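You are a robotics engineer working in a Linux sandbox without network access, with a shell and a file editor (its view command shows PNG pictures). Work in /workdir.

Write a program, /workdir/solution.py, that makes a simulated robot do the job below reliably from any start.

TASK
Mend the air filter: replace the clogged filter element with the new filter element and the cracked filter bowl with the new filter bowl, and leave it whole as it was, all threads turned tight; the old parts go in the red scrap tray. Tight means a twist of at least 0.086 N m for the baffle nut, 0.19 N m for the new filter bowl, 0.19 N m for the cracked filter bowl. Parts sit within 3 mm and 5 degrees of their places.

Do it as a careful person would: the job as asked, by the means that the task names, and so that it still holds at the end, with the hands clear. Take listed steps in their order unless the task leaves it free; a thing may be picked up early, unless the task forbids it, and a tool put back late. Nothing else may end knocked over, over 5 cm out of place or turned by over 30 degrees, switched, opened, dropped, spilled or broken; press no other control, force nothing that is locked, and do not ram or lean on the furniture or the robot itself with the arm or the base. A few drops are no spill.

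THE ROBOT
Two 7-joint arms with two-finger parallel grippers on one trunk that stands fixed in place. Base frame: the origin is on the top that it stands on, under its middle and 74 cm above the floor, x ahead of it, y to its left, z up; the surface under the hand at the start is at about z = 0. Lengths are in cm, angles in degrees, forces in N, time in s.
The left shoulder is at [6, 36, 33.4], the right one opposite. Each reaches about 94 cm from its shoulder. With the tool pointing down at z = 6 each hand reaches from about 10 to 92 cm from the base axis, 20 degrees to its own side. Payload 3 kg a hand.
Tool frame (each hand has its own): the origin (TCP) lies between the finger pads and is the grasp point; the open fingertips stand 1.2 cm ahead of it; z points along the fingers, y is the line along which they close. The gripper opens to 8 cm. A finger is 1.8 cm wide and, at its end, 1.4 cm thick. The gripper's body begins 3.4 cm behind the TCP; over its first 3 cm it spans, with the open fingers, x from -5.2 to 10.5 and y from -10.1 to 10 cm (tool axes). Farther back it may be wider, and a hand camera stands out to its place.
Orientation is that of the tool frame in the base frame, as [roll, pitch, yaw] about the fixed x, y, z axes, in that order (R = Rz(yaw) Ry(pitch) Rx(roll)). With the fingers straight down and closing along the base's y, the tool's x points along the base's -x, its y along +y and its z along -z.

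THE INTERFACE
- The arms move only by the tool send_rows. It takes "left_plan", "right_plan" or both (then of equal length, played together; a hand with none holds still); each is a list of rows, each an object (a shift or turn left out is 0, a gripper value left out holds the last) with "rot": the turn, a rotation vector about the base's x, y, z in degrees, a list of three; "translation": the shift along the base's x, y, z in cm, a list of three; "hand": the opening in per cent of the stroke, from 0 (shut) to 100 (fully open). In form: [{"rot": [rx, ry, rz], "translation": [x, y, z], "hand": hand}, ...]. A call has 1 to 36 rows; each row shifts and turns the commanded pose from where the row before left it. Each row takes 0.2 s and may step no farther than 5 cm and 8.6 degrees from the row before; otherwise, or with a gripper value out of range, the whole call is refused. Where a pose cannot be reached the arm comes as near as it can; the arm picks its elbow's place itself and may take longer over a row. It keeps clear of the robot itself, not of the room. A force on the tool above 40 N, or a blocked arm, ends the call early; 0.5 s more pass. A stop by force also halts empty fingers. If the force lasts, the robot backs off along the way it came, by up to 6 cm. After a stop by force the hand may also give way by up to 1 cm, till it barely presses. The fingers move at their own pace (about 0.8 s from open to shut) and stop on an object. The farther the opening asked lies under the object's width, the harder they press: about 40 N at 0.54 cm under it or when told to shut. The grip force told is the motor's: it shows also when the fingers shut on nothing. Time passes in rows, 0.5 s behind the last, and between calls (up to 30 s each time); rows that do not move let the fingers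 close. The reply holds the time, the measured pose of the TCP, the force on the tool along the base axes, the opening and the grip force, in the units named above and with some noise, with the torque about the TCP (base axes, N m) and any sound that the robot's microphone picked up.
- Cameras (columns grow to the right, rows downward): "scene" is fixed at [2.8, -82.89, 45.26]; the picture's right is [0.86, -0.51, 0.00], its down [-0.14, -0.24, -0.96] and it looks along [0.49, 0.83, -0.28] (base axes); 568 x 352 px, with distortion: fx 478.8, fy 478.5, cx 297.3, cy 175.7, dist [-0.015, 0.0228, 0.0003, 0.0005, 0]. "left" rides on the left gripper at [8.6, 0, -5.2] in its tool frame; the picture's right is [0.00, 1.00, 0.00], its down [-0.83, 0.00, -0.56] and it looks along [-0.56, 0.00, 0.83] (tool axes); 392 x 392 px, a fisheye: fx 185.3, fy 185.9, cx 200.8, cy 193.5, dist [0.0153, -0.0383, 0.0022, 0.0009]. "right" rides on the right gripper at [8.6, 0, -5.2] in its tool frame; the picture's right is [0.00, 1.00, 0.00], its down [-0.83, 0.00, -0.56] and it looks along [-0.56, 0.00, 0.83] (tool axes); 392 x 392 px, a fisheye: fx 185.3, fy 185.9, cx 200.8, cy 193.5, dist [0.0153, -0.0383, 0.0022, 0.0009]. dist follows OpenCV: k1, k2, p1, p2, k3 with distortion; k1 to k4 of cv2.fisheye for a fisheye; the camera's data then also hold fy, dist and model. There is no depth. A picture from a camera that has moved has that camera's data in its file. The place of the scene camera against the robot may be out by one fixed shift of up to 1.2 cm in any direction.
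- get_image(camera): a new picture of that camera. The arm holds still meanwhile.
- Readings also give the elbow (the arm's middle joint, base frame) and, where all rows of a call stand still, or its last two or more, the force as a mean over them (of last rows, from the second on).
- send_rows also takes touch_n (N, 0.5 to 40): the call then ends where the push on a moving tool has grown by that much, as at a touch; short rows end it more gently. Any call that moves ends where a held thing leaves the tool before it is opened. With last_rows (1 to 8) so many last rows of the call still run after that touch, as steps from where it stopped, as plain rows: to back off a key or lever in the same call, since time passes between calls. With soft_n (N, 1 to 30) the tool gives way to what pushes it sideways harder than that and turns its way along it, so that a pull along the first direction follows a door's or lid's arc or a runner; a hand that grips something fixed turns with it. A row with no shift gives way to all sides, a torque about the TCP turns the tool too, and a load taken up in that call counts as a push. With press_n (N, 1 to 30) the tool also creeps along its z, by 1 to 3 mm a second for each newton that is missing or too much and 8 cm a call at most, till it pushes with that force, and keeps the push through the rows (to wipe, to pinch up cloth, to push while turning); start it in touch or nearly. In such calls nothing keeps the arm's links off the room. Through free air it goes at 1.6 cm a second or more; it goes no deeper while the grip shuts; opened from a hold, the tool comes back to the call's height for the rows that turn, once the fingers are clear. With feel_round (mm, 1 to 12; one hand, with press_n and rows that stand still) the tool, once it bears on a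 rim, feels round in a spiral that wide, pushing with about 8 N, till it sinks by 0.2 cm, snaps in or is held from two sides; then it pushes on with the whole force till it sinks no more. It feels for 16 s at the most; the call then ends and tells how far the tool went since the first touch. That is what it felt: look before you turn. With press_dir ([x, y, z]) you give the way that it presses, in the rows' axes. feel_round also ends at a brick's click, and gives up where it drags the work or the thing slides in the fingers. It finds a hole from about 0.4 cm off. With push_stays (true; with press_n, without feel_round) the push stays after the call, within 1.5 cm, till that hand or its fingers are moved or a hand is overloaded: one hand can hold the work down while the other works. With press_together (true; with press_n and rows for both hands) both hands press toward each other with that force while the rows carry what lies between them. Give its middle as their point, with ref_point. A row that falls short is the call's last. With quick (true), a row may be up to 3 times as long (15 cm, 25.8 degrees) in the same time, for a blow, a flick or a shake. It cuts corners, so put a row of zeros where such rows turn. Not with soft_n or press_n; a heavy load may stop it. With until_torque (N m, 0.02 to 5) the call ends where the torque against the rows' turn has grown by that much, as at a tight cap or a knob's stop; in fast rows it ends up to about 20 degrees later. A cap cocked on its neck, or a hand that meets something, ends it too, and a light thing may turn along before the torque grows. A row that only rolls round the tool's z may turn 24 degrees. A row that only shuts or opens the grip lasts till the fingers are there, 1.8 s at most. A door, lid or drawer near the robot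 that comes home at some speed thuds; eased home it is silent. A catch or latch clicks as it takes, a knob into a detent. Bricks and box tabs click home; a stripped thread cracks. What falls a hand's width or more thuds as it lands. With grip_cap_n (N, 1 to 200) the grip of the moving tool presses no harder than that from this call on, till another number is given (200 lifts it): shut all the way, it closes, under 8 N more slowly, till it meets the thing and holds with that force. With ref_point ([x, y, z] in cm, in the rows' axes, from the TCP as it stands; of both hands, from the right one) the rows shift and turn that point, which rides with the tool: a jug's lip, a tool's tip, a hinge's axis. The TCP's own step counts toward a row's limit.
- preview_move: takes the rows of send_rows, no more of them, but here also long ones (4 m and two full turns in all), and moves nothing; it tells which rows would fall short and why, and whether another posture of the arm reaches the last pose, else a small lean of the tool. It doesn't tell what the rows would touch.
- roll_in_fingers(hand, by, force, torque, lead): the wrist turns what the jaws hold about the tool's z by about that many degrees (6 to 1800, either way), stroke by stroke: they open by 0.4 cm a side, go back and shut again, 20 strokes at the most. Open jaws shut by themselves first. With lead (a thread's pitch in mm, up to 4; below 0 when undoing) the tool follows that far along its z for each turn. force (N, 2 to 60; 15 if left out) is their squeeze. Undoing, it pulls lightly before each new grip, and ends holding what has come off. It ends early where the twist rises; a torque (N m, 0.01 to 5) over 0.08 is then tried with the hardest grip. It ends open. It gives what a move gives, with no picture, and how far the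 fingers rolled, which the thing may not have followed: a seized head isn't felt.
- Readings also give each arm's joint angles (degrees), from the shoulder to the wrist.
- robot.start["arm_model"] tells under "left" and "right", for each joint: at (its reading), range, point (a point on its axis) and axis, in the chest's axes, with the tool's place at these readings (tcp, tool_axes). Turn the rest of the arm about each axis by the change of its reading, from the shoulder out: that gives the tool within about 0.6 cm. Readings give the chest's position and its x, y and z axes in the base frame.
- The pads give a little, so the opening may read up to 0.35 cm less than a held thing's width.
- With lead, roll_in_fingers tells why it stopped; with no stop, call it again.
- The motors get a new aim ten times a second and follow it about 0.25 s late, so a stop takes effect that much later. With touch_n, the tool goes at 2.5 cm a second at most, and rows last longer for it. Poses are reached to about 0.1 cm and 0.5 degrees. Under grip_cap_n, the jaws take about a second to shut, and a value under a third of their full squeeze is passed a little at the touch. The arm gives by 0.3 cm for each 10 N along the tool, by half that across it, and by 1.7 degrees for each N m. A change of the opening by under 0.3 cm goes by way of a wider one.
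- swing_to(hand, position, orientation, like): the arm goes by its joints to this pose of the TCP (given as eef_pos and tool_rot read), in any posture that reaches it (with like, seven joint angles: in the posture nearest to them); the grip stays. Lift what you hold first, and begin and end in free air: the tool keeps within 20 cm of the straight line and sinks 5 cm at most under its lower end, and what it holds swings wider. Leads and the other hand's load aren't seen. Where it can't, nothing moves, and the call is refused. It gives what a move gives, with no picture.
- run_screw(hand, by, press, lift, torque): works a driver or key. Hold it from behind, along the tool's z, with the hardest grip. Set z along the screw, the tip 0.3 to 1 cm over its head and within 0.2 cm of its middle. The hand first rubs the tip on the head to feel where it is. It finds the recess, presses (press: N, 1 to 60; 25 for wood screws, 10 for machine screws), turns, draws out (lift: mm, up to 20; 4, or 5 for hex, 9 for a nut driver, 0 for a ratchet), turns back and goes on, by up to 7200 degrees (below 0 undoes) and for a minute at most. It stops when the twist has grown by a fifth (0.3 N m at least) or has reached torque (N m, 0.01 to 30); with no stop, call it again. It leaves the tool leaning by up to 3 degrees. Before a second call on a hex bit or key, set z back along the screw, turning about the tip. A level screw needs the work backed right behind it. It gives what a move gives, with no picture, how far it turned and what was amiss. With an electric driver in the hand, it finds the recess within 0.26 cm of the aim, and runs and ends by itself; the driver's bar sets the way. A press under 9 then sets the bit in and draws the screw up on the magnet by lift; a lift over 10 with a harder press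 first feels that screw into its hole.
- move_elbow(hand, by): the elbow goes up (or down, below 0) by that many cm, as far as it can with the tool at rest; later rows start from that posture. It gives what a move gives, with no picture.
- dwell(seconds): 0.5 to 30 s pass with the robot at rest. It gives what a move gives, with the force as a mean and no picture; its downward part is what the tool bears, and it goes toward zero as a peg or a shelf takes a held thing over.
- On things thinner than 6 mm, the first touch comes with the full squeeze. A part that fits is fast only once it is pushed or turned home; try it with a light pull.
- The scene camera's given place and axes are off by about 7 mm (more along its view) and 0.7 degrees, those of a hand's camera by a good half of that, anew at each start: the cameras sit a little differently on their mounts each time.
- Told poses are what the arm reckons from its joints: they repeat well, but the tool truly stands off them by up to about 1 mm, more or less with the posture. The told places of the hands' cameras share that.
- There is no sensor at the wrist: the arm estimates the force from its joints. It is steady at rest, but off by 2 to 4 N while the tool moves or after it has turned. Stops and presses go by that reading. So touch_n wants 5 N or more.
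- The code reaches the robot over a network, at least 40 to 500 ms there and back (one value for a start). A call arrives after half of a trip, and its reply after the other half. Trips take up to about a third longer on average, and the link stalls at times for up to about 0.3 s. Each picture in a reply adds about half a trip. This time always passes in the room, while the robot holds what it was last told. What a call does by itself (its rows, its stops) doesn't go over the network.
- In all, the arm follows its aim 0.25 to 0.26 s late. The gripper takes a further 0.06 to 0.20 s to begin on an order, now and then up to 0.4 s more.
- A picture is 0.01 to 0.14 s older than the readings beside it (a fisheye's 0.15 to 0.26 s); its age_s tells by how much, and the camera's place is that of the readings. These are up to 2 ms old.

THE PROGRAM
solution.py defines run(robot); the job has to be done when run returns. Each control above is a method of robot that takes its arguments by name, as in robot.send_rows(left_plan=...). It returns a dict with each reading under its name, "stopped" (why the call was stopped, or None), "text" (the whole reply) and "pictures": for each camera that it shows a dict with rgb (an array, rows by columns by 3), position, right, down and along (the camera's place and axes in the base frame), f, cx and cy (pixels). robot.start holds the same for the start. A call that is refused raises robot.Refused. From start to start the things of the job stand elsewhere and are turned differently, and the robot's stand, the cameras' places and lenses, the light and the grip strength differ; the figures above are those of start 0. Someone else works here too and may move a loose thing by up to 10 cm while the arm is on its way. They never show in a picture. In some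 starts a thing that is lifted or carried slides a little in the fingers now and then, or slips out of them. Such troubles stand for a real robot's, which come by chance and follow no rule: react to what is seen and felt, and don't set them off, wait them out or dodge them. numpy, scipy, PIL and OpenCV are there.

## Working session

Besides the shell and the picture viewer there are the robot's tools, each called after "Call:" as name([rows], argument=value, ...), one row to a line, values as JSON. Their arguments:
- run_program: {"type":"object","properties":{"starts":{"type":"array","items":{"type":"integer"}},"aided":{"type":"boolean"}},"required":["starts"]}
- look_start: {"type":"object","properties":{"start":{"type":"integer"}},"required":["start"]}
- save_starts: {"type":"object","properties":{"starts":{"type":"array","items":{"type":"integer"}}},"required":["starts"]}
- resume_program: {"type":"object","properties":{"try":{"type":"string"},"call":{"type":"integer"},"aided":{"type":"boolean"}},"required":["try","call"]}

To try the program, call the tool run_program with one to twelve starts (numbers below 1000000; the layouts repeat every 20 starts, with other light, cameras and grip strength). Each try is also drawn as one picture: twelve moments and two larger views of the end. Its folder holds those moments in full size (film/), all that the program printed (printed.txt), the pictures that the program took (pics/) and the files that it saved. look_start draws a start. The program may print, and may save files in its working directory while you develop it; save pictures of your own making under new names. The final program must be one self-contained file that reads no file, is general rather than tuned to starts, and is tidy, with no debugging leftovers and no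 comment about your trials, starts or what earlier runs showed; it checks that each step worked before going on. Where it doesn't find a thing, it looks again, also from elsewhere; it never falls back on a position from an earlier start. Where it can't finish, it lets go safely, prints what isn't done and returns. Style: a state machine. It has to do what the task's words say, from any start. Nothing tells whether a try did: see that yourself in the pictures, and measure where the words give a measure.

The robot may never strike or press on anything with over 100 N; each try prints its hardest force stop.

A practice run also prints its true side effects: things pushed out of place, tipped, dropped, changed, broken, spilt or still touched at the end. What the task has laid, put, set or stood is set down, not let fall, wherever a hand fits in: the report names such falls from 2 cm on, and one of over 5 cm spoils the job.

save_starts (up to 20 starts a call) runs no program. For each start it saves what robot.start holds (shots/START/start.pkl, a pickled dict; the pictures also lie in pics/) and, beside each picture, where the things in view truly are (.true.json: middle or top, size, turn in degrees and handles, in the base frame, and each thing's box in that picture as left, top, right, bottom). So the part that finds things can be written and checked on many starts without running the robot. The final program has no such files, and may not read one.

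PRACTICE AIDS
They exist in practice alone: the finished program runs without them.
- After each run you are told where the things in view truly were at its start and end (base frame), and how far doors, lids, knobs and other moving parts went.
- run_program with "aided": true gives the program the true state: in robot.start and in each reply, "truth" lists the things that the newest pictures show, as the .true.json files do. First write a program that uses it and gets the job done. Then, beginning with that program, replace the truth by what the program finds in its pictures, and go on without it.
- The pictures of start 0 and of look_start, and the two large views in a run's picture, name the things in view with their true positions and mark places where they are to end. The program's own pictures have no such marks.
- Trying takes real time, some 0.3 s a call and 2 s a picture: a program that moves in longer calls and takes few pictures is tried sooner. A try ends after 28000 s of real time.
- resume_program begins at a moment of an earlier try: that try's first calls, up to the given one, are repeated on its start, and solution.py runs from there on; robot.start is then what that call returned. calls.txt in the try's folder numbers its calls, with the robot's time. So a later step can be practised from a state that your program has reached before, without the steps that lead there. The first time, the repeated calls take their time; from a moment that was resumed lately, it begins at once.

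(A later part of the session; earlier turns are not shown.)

```bash
cd /workdir && ls -la . src tmp runs | head -120 && wc -l src/*.py
```

```text
.:
total 116
drwxr-xr-x  9 agent agent  4096 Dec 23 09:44 .
drwxr-xr-x 22 root  root   4096 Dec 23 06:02 ..
-rw-r--r--  1 agent agent   126 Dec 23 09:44 build_aided.sh
-rw-r--r--  1 agent agent   113 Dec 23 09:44 build_final.sh
drwxr-xr-x  3 agent agent  4096 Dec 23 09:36 old
drwxr-xr-x  2 agent agent  4096 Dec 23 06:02 pics
drwxr-xr-x 55 agent agent  4096 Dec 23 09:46 runs
drwxr-xr-x 22 agent agent  4096 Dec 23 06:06 shots
-rw-r--r--  1 agent agent 70177 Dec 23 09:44 solution.py
drwxr-xr-x  2 agent agent  4096 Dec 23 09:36 src
drwxr-xr-x  3 agent agent  4096 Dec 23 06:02 start0
drwxr-xr-x  2 agent agent  4096 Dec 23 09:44 tmp

runs:
total 220
drwxr-xr-x 55 agent agent 4096 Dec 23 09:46 .
drwxr-xr-x  9 agent agent 4096 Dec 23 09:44 ..
drwxr-xr-x  3 agent agent 4096 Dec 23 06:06 002_start1
drwxr-xr-x  4 agent agent 4096 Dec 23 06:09 003_start0
drwxr-xr-x  4 agent agent 4096 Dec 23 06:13 004_start0
drwxr-xr-x  4 agent agent 4096 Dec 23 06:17 005_start0
drwxr-xr-x  4 agent agent 4096 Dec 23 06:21 006_start0
drwxr-xr-x  4 agent agent 4096 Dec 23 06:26 007_start0
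drwxr-xr-x  4 agent agent 4096 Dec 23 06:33 008_start0
drwxr-xr-x  4 agent agent 4096 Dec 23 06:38 009_start0
drwxr-xr-x  4 agent agent 4096 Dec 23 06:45 010_start0
drwxr-xr-x  4 agent agent 4096 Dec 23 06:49 011_start0
drwxr-xr-x  4 agent agent 4096 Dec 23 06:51 012_start14
drwxr-xr-x  4 agent agent 4096 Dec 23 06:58 013_start14
drwxr-xr-x  4 agent agent 4096 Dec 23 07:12 014_start1
drwxr-xr-x  3 agent agent 4096 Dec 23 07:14 015_start1
drwxr-xr-x  4 agent agent 4096 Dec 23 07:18 016_start1
drwxr-xr-x  4 agent agent 4096 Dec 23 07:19 017_start1
drwxr-xr-x  4 agent agent 4096 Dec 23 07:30 018_start1
drwxr-xr-x  4 agent agent 4096 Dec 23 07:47 019_start10
drwxr-xr-x  4 agent agent 4096 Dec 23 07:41 019_start14
drwxr-xr-x  4 agent agent 4096 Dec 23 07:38 019_start16
drwxr-xr-x  4 agent agent 4096 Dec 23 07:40 019_start18
drwxr-xr-x  4 agent agent 4096 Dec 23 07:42 019_start19
drwxr-xr-x  4 agent agent 4096 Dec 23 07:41 019_start8
drwxr-xr-x  4 agent agent 4096 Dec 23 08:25 020_start7
drwxr-xr-x  4 agent agent 4096 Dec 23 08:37 021_start102
drwxr-xr-x  4 agent agent 4096 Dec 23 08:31 021_start103
drwxr-xr-x  4 agent agent 4096 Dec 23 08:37 021_start105
drwxr-xr-x  4 agent agent 4096 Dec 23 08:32 021_start108
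drwxr-xr-x  4 agent agent 4096 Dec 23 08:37 021_start111
drwxr-xr-x  4 agent agent 4096 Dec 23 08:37 021_start112
drwxr-xr-x  4 agent agent 4096 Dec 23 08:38 021_start114
drwxr-xr-x  4 agent agent 4096 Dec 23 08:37 021_start115
drwxr-xr-x  4 agent agent 4096 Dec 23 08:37 021_start116
drwxr-xr-x  4 agent agent 4096 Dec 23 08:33 021_start117
drwxr-xr-x  4 agent agent 4096 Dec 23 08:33 021_start118
drwxr-xr-x  4 agent agent 4096 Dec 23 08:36 021_start119
drwxr-xr-x  4 agent agent 4096 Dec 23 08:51 022_start120
drwxr-xr-x  4 agent agent 4096 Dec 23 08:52 022_start123
drwxr-xr-x  4 agent agent 4096 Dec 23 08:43 022_start124
drwxr-xr-x  4 agent agent 4096 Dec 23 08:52 022_start126
drwxr-xr-x  4 agent agent 4096 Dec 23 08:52 022_start128
drwxr-xr-x  4 agent agent 4096 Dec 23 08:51 022_start129
drwxr-xr-x  4 agent agent 4096 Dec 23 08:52 022_start131
drwxr-xr-x  4 agent agent 4096 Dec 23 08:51 022_start133
drwxr-xr-x  4 agent agent 4096 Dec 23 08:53 022_start134
drwxr-xr-x  4 agent agent 4096 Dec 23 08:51 022_start136
drwxr-xr-x  4 agent agent 4096 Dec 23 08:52 022_start137
drwxr-xr-x  4 agent agent 4096 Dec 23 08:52 022_start138
drwxr-xr-x  4 agent agent 4096 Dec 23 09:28 023_start4
drwxr-xr-x  4 agent agent 4096 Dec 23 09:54 024_start143
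drwxr-xr-x  4 agent agent 4096 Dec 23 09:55 024_start144
drwxr-xr-x  4 agent agent 4096 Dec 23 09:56 024_start154
drwxr-xr-x  4 agent agent 4096 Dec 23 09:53 024_start156

src:
total 88
drwxr-xr-x 2 agent agent  4096 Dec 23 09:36 .
drwxr-xr-x 9 agent agent  4096 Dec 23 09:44 ..
-rw-r--r-- 1 agent agent  6408 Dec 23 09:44 a_head.py
-rw-r--r-- 1 agent agent  6929 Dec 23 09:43 c_room.py
-rw-r--r-- 1 agent agent 14797 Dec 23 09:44 d2_see.py
-rw-r--r-- 1 agent agent  6100 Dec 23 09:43 d_arm.py
-rw-r--r-- 1 agent agent  7895 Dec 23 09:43 e_plan.py
-rw-r--r-- 1 agent agent 22503 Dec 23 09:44 f_job.py
-rw-r--r-- 1 agent agent  5545 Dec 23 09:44 z_dev.py

tmp:
total 11660
drwxr-xr-x 2 agent agent    4096 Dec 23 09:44 .
drwxr-xr-x 9 agent agent    4096 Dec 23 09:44 ..
-rw-r--r-- 1 agent agent 2240166 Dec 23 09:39 a.png
-rw-r--r-- 1 agent agent 3634047 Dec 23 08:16 b.png
-rw-r--r-- 1 agent agent    3369 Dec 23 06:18 base.py
-rw-r--r-- 1 agent agent    1200 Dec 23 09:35 cams.pkl
-rw-r--r-- 1 agent agent     576 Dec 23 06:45 cmp.py
-rw-r--r-- 1 agent agent    2462 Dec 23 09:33 core.py
-rw-r--r-- 1 agent agent    1239 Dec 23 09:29 crop.py
-rw-r--r-- 1 agent agent     843 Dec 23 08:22 dbg.py
-rw-r--r-- 1 agent agent    2781 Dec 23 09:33 dims.py
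-rw-r--r-- 1 agent agent     634 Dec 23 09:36 ev.py
-rw-r--r-- 1 agent agent    1012 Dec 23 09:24 fk.py
-rw-r--r-- 1 agent agent    2012 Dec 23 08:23 geo.py
-rw-r--r-- 1 agent agent    2143 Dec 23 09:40 m.py
-rw-r--r-- 1 agent agent 3600763 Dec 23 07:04 m0.png
-rw-r--r-- 1 agent agent 2346488 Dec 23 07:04 m1.png
-rw-r--r-- 1 agent agent    1216 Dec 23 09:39 m2.py
-rw-r--r-- 1 agent agent    6605 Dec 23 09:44 mock.py
-rw-r--r-- 1 agent agent     733 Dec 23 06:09 mont.py
-rw-r--r-- 1 agent agent     566 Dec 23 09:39 o0.txt
-rw-r--r-- 1 agent agent     605 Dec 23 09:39 o1.txt
-rw-r--r-- 1 agent agent     767 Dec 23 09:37 rep.py
-rw-r--r-- 1 agent agent    6692 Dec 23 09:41 rows0.pkl
-rw-r--r-- 1 agent agent    6692 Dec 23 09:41 rows1.pkl
-rw-r--r-- 1 agent agent     200 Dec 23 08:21 show.sh
-rw-r--r-- 1 agent agent    2455 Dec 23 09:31 stats.py
-rw-r--r-- 1 agent agent     151 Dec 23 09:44 sub.py
  184 src/a_head.py
  130 src/c_room.py
  282 src/d2_see.py
  136 src/d_arm.py
  138 src/e_plan.py
  493 src/f_job.py
   89 src/z_dev.py
 1452 total
```

```bash
cd /workdir && cat src/a_head.py src/c_room.py src/d_arm.py
```

```text
"""Mends the air filter: new element, new bowl, old parts into the scrap tray.

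Lengths are in cm, angles in degrees, forces in N and twists in N m. A pose of a hand is the
array [x, y, z, yaw, tilt]: the fingers point down, the hand is turned by yaw about the
vertical and then leans by tilt about the line along which the fingers close.
"""
from contextlib import suppress
from dataclasses import dataclass, field
from enum import Enum, auto
from itertools import islice, product

import cv2
import numpy as np
from scipy.optimize import minimize
from scipy.spatial.transform import Rotation

UP = np.array([0.0, 0.0, 1.0])


class Trouble(Exception):
    """A step did not work."""


# ---------------------------------------------------------------------------- the things

@dataclass(frozen=True)
class Shape:
    """A round part. Heights count from its foot, the end that faces the filter."""
    sections: tuple      # (radius, from, to) of the cylinders that make it up
    width: float         # where the fingers hold it
    grip: float          # height of the grasp point
    opening: float       # of the fingers when they come for it
    squeeze: float
    seat: float          # height of the foot above the table when it is home on the filter
    clear: float         # the same where it has come clear of the filter
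    pitch: float = 0.0
    thread: float = 0.0  # how far above the seat the thread takes hold
    twist: float = 0.0   # that it is tightened with: the least asked for, and a margin

    @property
    def radius(self):
        return self.sections[0][0]

    @property
    def height(self):
        return self.sections[-1][2]


BOWL = Shape(sections=((2.2, 0.0, 7.0), (0.65, 7.0, 7.6), (0.35, 7.6, 8.6)), width=4.4, grip=5.75,
             opening=7.0, squeeze=22, seat=9.0, clear=16.4, pitch=0.2, thread=0.55, twist=0.3)
NUT = Shape(sections=((1.65, 0.0, 0.3), (1.08, 0.3, 1.6)), width=2.15, grip=1.7,
            opening=4.6, squeeze=22, seat=13.6, clear=15.8, pitch=0.1, thread=0.62, twist=0.15)
ELEMENT = Shape(sections=((1.3, 0.0, 3.2),), width=2.6, grip=2.4,
                opening=5.2, squeeze=15, seat=10.4, clear=15.7)


@dataclass(frozen=True)
class Tint:
    """A range of colours. Both measures count from the blue mat's, so light and shade drop out."""
    warmth: tuple        # log(red / blue)
    greenness: tuple     # log(green / sqrt(red blue))
    softness: float


@dataclass(frozen=True)
class Skin:
    """The cylinders of a part that show one tint."""
    tint: Tint
    sections: tuple


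MAT = Tint((-1.0, 0.16), (-1.0, 1.0), 0.16)
RED = Tint((0.45, 3.0), (-2.0, -0.14), 0.2)
AMBER_WALL = Skin(Tint((0.62, 2.0), (-0.12, 0.32), 0.4), ((2.12, 1.0, 6.6), (1.9, 6.6, 7.1)))
CLEAR_WALL = Skin(Tint((0.06, 0.27), (-0.15, 0.15), 0.07), ((2.25, -0.15, 6.6), (1.9, 6.6, 7.1)))
BRASS_DRAIN = Skin(Tint((0.52, 1.6), (-0.03, 0.4), 0.25), ((0.43, 7.55, 8.6),))
YELLOW_NUT = Skin(Tint((0.7, 4.0), (0.2, 2.0), 0.3), ((1.55, 0.05, 0.3), (1.0, 0.3, 1.5)))
BROWN_TUBE = Skin(Tint((0.42, 1.0), (-0.24, 0.08), 0.2), ((1.3, 0.1, 3.2),))
PALE_TUBE = Skin(Tint((0.16, 0.6), (-0.15, 0.15), 0.16), ((1.34, 0.1, 3.2),))

TRAY_INSIDE = np.array([7.1, 6.1])   # half sides
TRAY_WALL, TRAY_RIM, TRAY_FLOOR = 0.4, 2.5, 0.4
LEAFLET_HALF_WIDTH, LEAFLET_DEPTH, LEAFLET_HEIGHT, LEAFLET_LEAN = 21.0, 19.3, 26.5, 13.4
HOUSING_RADIUS, HOUSING_TOP = 4.6, 9.6


def heading(yaw):
    """The level unit vector at this angle from the base's x."""
    return np.array([np.cos(np.radians(yaw)), np.sin(np.radians(yaw)), 0.0])


def to_local(points, flat):
    """Points in the axes of a thing that stands at flat = [x, y, yaw]."""
    axes = np.array([heading(flat[2]), heading(flat[2] + 90), UP])
    return (points - [flat[0], flat[1], 0.0]) @ axes.T


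def from_local(points, flat):
    axes = np.array([heading(flat[2]), heading(flat[2] + 90), UP])
    return np.asarray(points) @ axes + [flat[0], flat[1], 0.0]


def circle(axis, count):
    """Unit vectors all round the axis."""
    first = np.cross(axis, [1.0, 0, 0] if abs(axis[0]) < 0.8 else [0, 1.0, 0])
    first /= np.linalg.norm(first)
    angles = np.linspace(0, 2 * np.pi, count, endpoint=False)[:, None]
    return np.cos(angles) * first + np.sin(angles) * np.cross(axis, first)


def rims(shape, foot, axis):
    """Points on the edges of a part."""
    return np.vstack([foot + axis * height + circle(axis, 12) * radius
                      for radius, *heights in shape.sections for height in heights])


def make_pose(point, yaw, tilt=0.0):
    return np.array([*point, yaw, tilt], float)


def raised(pose, by):
    return pose + [0, 0, by, 0, 0]


def at_height(pose, z):
    return raised(pose, z - pose[2])


def tool_frame(poses):
    """The orientation of the tool at one pose or at each of many."""
    poses = np.asarray(poses)
    angles = np.stack([poses[..., 3], 180.0 - poses[..., 4]], -1)
    return Rotation.from_euler('ZY', angles, degrees=True)


class Place(Enum):
    FILTER = auto()
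    TABLE = auto()
    TRAY = auto()
    HAND = auto()
    UNKNOWN = auto()


@dataclass(eq=False)
class Part:
    name: str
    shape: Shape
    skins: tuple         # the most telling first
    place: Place
    foot: np.ndarray = None
    axis: np.ndarray = field(default_factory=UP.copy)

    @property
    def upright(self):
        return self.axis[2] > 0.97

    @property
    def middle(self):
        return self.foot + self.axis * self.shape.height / 2


@dataclass
class Load:
    """A part in the fingers, with its foot and its axis in the tool's frame."""
    part: Part
    foot: np.ndarray
    axis: np.ndarray

    @classmethod
    def gripped(cls, part, pose):
        back = tool_frame(pose).inv()
        return cls(part, back.apply(part.foot - pose[:3]) * [1, 0, 1], back.apply(part.axis))

    def placed(self, pose):
        """Its foot and its axis while the hand is at the pose."""
        frame = tool_frame(pose)
        return pose[:3] + frame.apply(self.foot), frame.apply(self.axis)

    def pose_over(self, spot, yaw, tilt=0.0):
        """The pose of the hand at which its middle is over the spot and its lowest edge at that height."""
        shape = self.part.shape
        foot, axis = self.placed(make_pose([0, 0, 0], yaw, tilt))
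        middle = foot + axis * shape.height / 2
        return make_pose(spot - np.array([*middle[:2], rims(shape, foot, axis)[:, 2].min()]), yaw, tilt)


# ---------------------------------------------------------------------------- keeping clear

def grid(xs, ys, zs, radius=0.0):
    return np.array([[x, y, z, radius] for x, y, z in product(xs, ys, zs)])


ACROSS_HAND = np.linspace(-10.1, 10.1, 14)
HAND_BODY = np.vstack([
    grid([-2.4, 0.0, 2.4], ACROSS_HAND, [-3.4]),
    grid([-2.6, 2.6], ACROSS_HAND, [-6.5]),
    grid([-3.1, 3.1], ACROSS_HAND[[0, 3, 10, 13]], [-10.0, -14.0]),
    grid([-5.2, -3.8], [-1.7, 0.0, 1.7], [-4.5, -8.3]),                 # the box behind
    grid([4.5, 6.2, 7.8, 9.3, 10.8], [-1.5, 1.5], [-4.6, -8.3]),        # the camera
    grid([0.0], [0.0], [-13.0, -17.0, -21.0], radius=5.0)])
CAMERA = np.array([8.6, 0.0, -5.2])
WRIST_BEHIND, WRIST_OFFSET, WRIST_RADIUS = 20.7, 8.8, 6.5


def hand_balls(poses, opening, shoulder):
    """Balls that cover the hand and the wrist at each pose: their middles and their radii."""
    inner = opening / 2
    balls = np.vstack([HAND_BODY] + [
        grid([-0.9, 0.9], [side * inner, side * (inner + thick)], [z])
        for side in (-1, 1) for z, thick in ((1.2, 1.4), (-0.8, 1.9), (-2.4, 2.8))])
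    frames = tool_frame(poses).as_matrix()
    middles = poses[:, None, :3] + balls[:, :3] @ frames.transpose(0, 2, 1)
    wrist = poses[:, :3] - WRIST_BEHIND * frames[:, :, 2]
    inward = (shoulder - wrist) * [1, 1, 0]
    wrist = wrist + WRIST_OFFSET * inward / np.linalg.norm(inward, axis=1, keepdims=True)
    return np.concatenate([middles, wrist[:, None]], 1), np.append(balls[:, 3], WRIST_RADIUS)


def prism_gap(side, above):
    return np.hypot(np.maximum(side, 0), np.maximum(above, 0)) + np.minimum(np.maximum(side, above), 0)


def post_gap(points, middle, radius, top):
    side = np.hypot(points[..., 0] - middle[0], points[..., 1] - middle[1]) - radius
    return prism_gap(side, points[..., 2] - top)


def robot_gap(points):
    """The distance from each point to the robot's mast, its foot and bracket, and the arms' bases."""
    bracket = prism_gap((np.abs(points[..., :2]) - [8.0, 2.2]).max(-1), np.abs(points[..., 2] - 9.0) - 1.5)
    return np.min([bracket, post_gap(points, (0, 0), 4.4, 10.0), post_gap(points, (0, 0), 1.7, 200.0),
                   post_gap(points, (6, 36), 7.0, 40.0), post_gap(points, (6, -36), 7.0, 40.0)], 0)


class Room:
    """What stands on the table, as far as it is known."""

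    def __init__(self):
        self.old_bowl = Part('cracked filter bowl', BOWL, (AMBER_WALL,), Place.FILTER)
        self.nut = Part('baffle nut', NUT, (YELLOW_NUT,), Place.FILTER)
        self.old_element = Part('clogged filter element', ELEMENT, (BROWN_TUBE,), Place.FILTER)
        self.new_element = Part('new filter element', ELEMENT, (PALE_TUBE,), Place.UNKNOWN)
        self.new_bowl = Part('new filter bowl', BOWL, (BRASS_DRAIN, CLEAR_WALL), Place.UNKNOWN)
        self.parts = [self.old_bowl, self.nut, self.old_element, self.new_element, self.new_bowl]
        self.filter = None   # [x, y] of its axis
        self.tray = None     # [x, y, yaw] of its middle and long side
        self.leaflet = None  # [x, y, yaw] of the middle of its front edge, facing inward
        self.far_edge = 99.0  # x at which the mat ends, before the wall

    def set_filter(self, axis):
        self.filter = np.array(axis)
        for part in self.parts:
            if part.place == Place.FILTER:
                part.foot = self.on_axis(part.shape.seat)

    def on_axis(self, z):
        return np.array([*self.filter, z])

    def outside_tray(self, points):
        return (np.abs(to_local(points, self.tray)[..., :2]) - TRAY_INSIDE).max(-1)

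    def resting(self, spot):
        """Where something comes to stand at this spot: on the table, or on the tray's floor."""
        in_tray = self.tray is not None and self.outside_tray(spot) < 0
        return np.array([*spot[:2], TRAY_FLOOR if in_tray else 0.0])

    def put_down(self, part, foot):
        """Notes that the part stands loose at this spot, or with None that it is lost."""
        part.place = Place.UNKNOWN
        if foot is not None:
            part.foot, part.axis = self.resting(foot), UP
            part.place = Place.TRAY if part.foot[2] else Place.TABLE

    def hides(self, cameras, part, middle):
        """For each place of a camera: whether something stands between it and the part's middle."""
        sight = middle + np.linspace(0, 1, 25)[:, None, None] * (cameras - middle)
        return np.minimum(self.gaps(sight, part), robot_gap(sight)).min(0) < 0.4 * part.shape.radius

    def gaps(self, points, but=None):
        """The distance from each point to the nearest thing other than the given part."""
        gaps = [self.far_edge + 1.0 - points[..., 0]]
        if self.filter is not None:
            gaps += [post_gap(points, self.filter, HOUSING_RADIUS, HOUSING_TOP),
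                     post_gap(points, self.filter, 6.5, 0.6)]
            if but is None or but.place != Place.FILTER:
                top = max([NUT.seat + NUT.height] + [part.shape.seat + part.shape.height
                                                     for part in self.parts if part.place == Place.FILTER])
                gaps.append(post_gap(points, self.filter, BOWL.radius, top))
        for part in self.parts:
            if part is not but and part.place in (Place.TABLE, Place.TRAY):
                edge = rims(part.shape, part.foot, part.axis)
                radius = np.linalg.norm((edge - part.middle)[:, :2], axis=1).max()
                gaps.append(post_gap(points, part.middle, radius, edge[:, 2].max()))
        if self.tray is not None:
            wall = np.abs(self.outside_tray(points) - TRAY_WALL / 2) - TRAY_WALL / 2
            gaps.append(prism_gap(wall, points[..., 2] - TRAY_RIM))
        if self.leaflet is not None:
            depth, across, z = np.moveaxis(to_local(points, self.leaflet), -1, 0)
            face = (z * LEAFLET_LEAN - depth * LEAFLET_HEIGHT) / np.hypot(LEAFLET_LEAN, LEAFLET_HEIGHT)
            profile = np.max([face, z - LEAFLET_HEIGHT, depth - LEAFLET_DEPTH], 0)
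            gaps.append(prism_gap(np.abs(across) - LEAFLET_HALF_WIDTH, profile))
        return np.min(gaps, 0)

    def clearance(self, arm, poses, opening, but=None, load=None):
        """At each pose: how far the hand and its load stay from the things, and the hand from the robot."""
        poses = np.atleast_2d(poses)
        middles, radii = hand_balls(poses, opening, arm.shoulder)
        gaps = (self.gaps(middles, but) - radii).min(1)
        gaps = np.minimum(gaps, 3 * middles[:, :len(HAND_BODY), 2].min(1))
        if load is not None:
            edge = np.vstack([rims(load.part.shape, load.foot, load.axis), load.foot])
            edge = poses[:, None, :3] + edge @ tool_frame(poses).as_matrix().transpose(0, 2, 1)
            gaps = np.minimum(gaps, np.minimum(self.gaps(edge, load.part), robot_gap(edge)).min(1))
        return gaps, (robot_gap(middles) - radii).min(1)


# ---------------------------------------------------------------------------- moving

STILL = {}
FULL_OPENING = 8.0
ROLL_TURN, ROLL_SHIFT = 23.0, 0.02   # the most for a row that rolls about the fingers


def fingers(opening):
    return {'hand': float(np.clip(100 * opening / FULL_OPENING, 0, 100))}


def between(start, goal, count):
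    return start + np.linspace(0, 1, count + 1)[1:, None] * (goal - start)


class Arm:
    """One arm. It keeps track of the pose that it has been told to take."""

    def __init__(self, robot, side):
        self.robot, self.side = robot, side
        self.sign = 1 if side == 'left' else -1
        self.shoulder = np.array([6.0, 36.0 * self.sign, 33.4])
        self.easy_yaw = -90.0 * self.sign
        self.yaws = self.easy_yaw + np.arange(-135, 136, 15)
        self.reading = robot.start
        self.opening = FULL_OPENING
        self.load = None
        self.aim, self.frame = self.pose, self.orientation

    def read(self, name):
        return self.reading[f'{self.side}_{name}']

    @property
    def position(self):
        return np.array(self.read('eef_pos'), float)

    @property
    def orientation(self):
        return Rotation.from_euler('xyz', self.read('tool_rot'), degrees=True)

    @property
    def pose(self):
        """The measured pose."""
        axes = self.orientation.as_matrix()
        yaw = np.degrees(np.arctan2(-axes[0, 1], axes[1, 1]))
        yaw = self.easy_yaw + (yaw - self.easy_yaw + 180) % 360 - 180
        return make_pose(self.position, yaw, np.degrees(np.arctan2(-axes[2, 0], -axes[2, 2])))

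    def adopt_reading(self):
        """Takes the measured pose as the one aimed at, as the robot does after a stop."""
        self.aim, self.frame = self.pose, self.orientation

    def rows(self, steps, stride, swing):
        """The rows for these steps (poses, or rows given as they are), each with the aim after it."""
        rows, aim, frame = [], self.aim, self.frame
        for step in steps:
            if isinstance(step, dict):
                rows.append((step, aim, frame))
                continue
            shift, turn = np.linalg.norm((step - aim)[:3]), np.hypot(*(step - aim)[3:])
            count = max(shift / stride, turn / swing)
            if abs(step[4]) + abs(aim[4]) < 0.5:
                count = min(count, max(shift / ROLL_SHIFT, turn / ROLL_TURN))
            for pose in between(aim, step, max(int(np.ceil(count - 0.01)), 1)):
                translation = np.round((pose - aim)[:3], 2)
                rot = np.round((tool_frame(pose) * frame.inv()).as_rotvec(degrees=True), 2)
                aim = make_pose(aim[:3] + translation, *pose[3:])
                frame = Rotation.from_rotvec(rot, degrees=True) * frame
                rows.append(({'translation': translation.tolist(), 'rot': rot.tolist()}, aim, frame))
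        return rows

    def reaches(self, path):
        plan = [row for row, _, _ in self.rows(path, stride=100, swing=45)]
        try:
            return 'every row is in reach' in self.robot.preview_move(**{f'{self.side}_plan': plan})
        except self.robot.Refused:
            return False

    def move(self, *steps, stride=4.0, **options):
        """Goes through the steps. Tells whether it came to their end."""
        rows = self.rows(steps, stride, swing=7.5)
        for first in range(0, len(rows), 36):
            batch = rows[first:first + 36]
            self.reading = self.robot.send_rows(**{f'{self.side}_plan': [row for row, _, _ in batch]}, **options)
            _, aim, frame = batch[-1]
            if self.reading['stopped'] or any('out of reach' in key for key in self.reading):
                straight_down = np.abs((aim - self.aim)[[0, 1, 3, 4]]).max() < 0.02
                if straight_down and 'touch_n' in options and 'changed' in str(self.reading['stopped']):
                    self.aim = at_height(self.aim, self.position[2])
                else:
                    self.adopt_reading()
                return False
            self.aim, self.frame = aim, frame
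        return True

    def swing(self, pose, posture):
        """Takes the pose in this posture of the joints."""
        orientation = tool_frame(pose).as_euler('xyz', degrees=True)
        self.reading = self.robot.swing_to(hand=self.side, position=pose[:3].tolist(),
                                           orientation=orientation.tolist(), like=posture)
        self.adopt_reading()

    def trim(self):
        """In free air: corrects the aim by a share of what the measured place is off it."""
        self.aim = self.aim + [*(0.35 * (self.position - self.aim[:3])), 0, 0]

    def open(self, opening):
        self.opening = opening
        self.move(fingers(opening))

    def shut(self, squeeze):
        """Shuts the fingers and gives the width of what they hold."""
        self.move(fingers(0), STILL, grip_cap_n=squeeze)
        return self.read('width')

    def lower(self, z, gently_from=0.8, touch=8.0):
        """Goes straight down, feeling its way. Tells whether it got there untouched."""
        for goal, stride in ((z + gently_from, 0.5), (z, 0.15)):
            if self.aim[2] > goal + 0.02 and not self.move(at_height(self.aim, goal), stride=stride, touch_n=touch):
                return False
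        return True

    def follows_pull(self):
        """Pulls lightly at what the fingers hold; a part on its thread stays where it is."""
        height, force = self.position[2], self.read('force')[2]
        self.move(at_height(self.aim, height + 0.38), STILL)
        return self.position[2] - height > 0.2 and force - self.read('force')[2] < 4.0

    def turn_home(self, shape):
        """Turns the part between the fingers until the twist rises. Tells whether it was tight already."""
        self.reading = self.robot.roll_in_fingers(hand=self.side, by=400, force=shape.squeeze,
                                                  torque=shape.twist, lead=10 * shape.pitch)
        self.adopt_reading()
        return 'twist' in str(self.reading['stopped']) and abs(self.reading.get('fingers rolled', 0)) < 10
```

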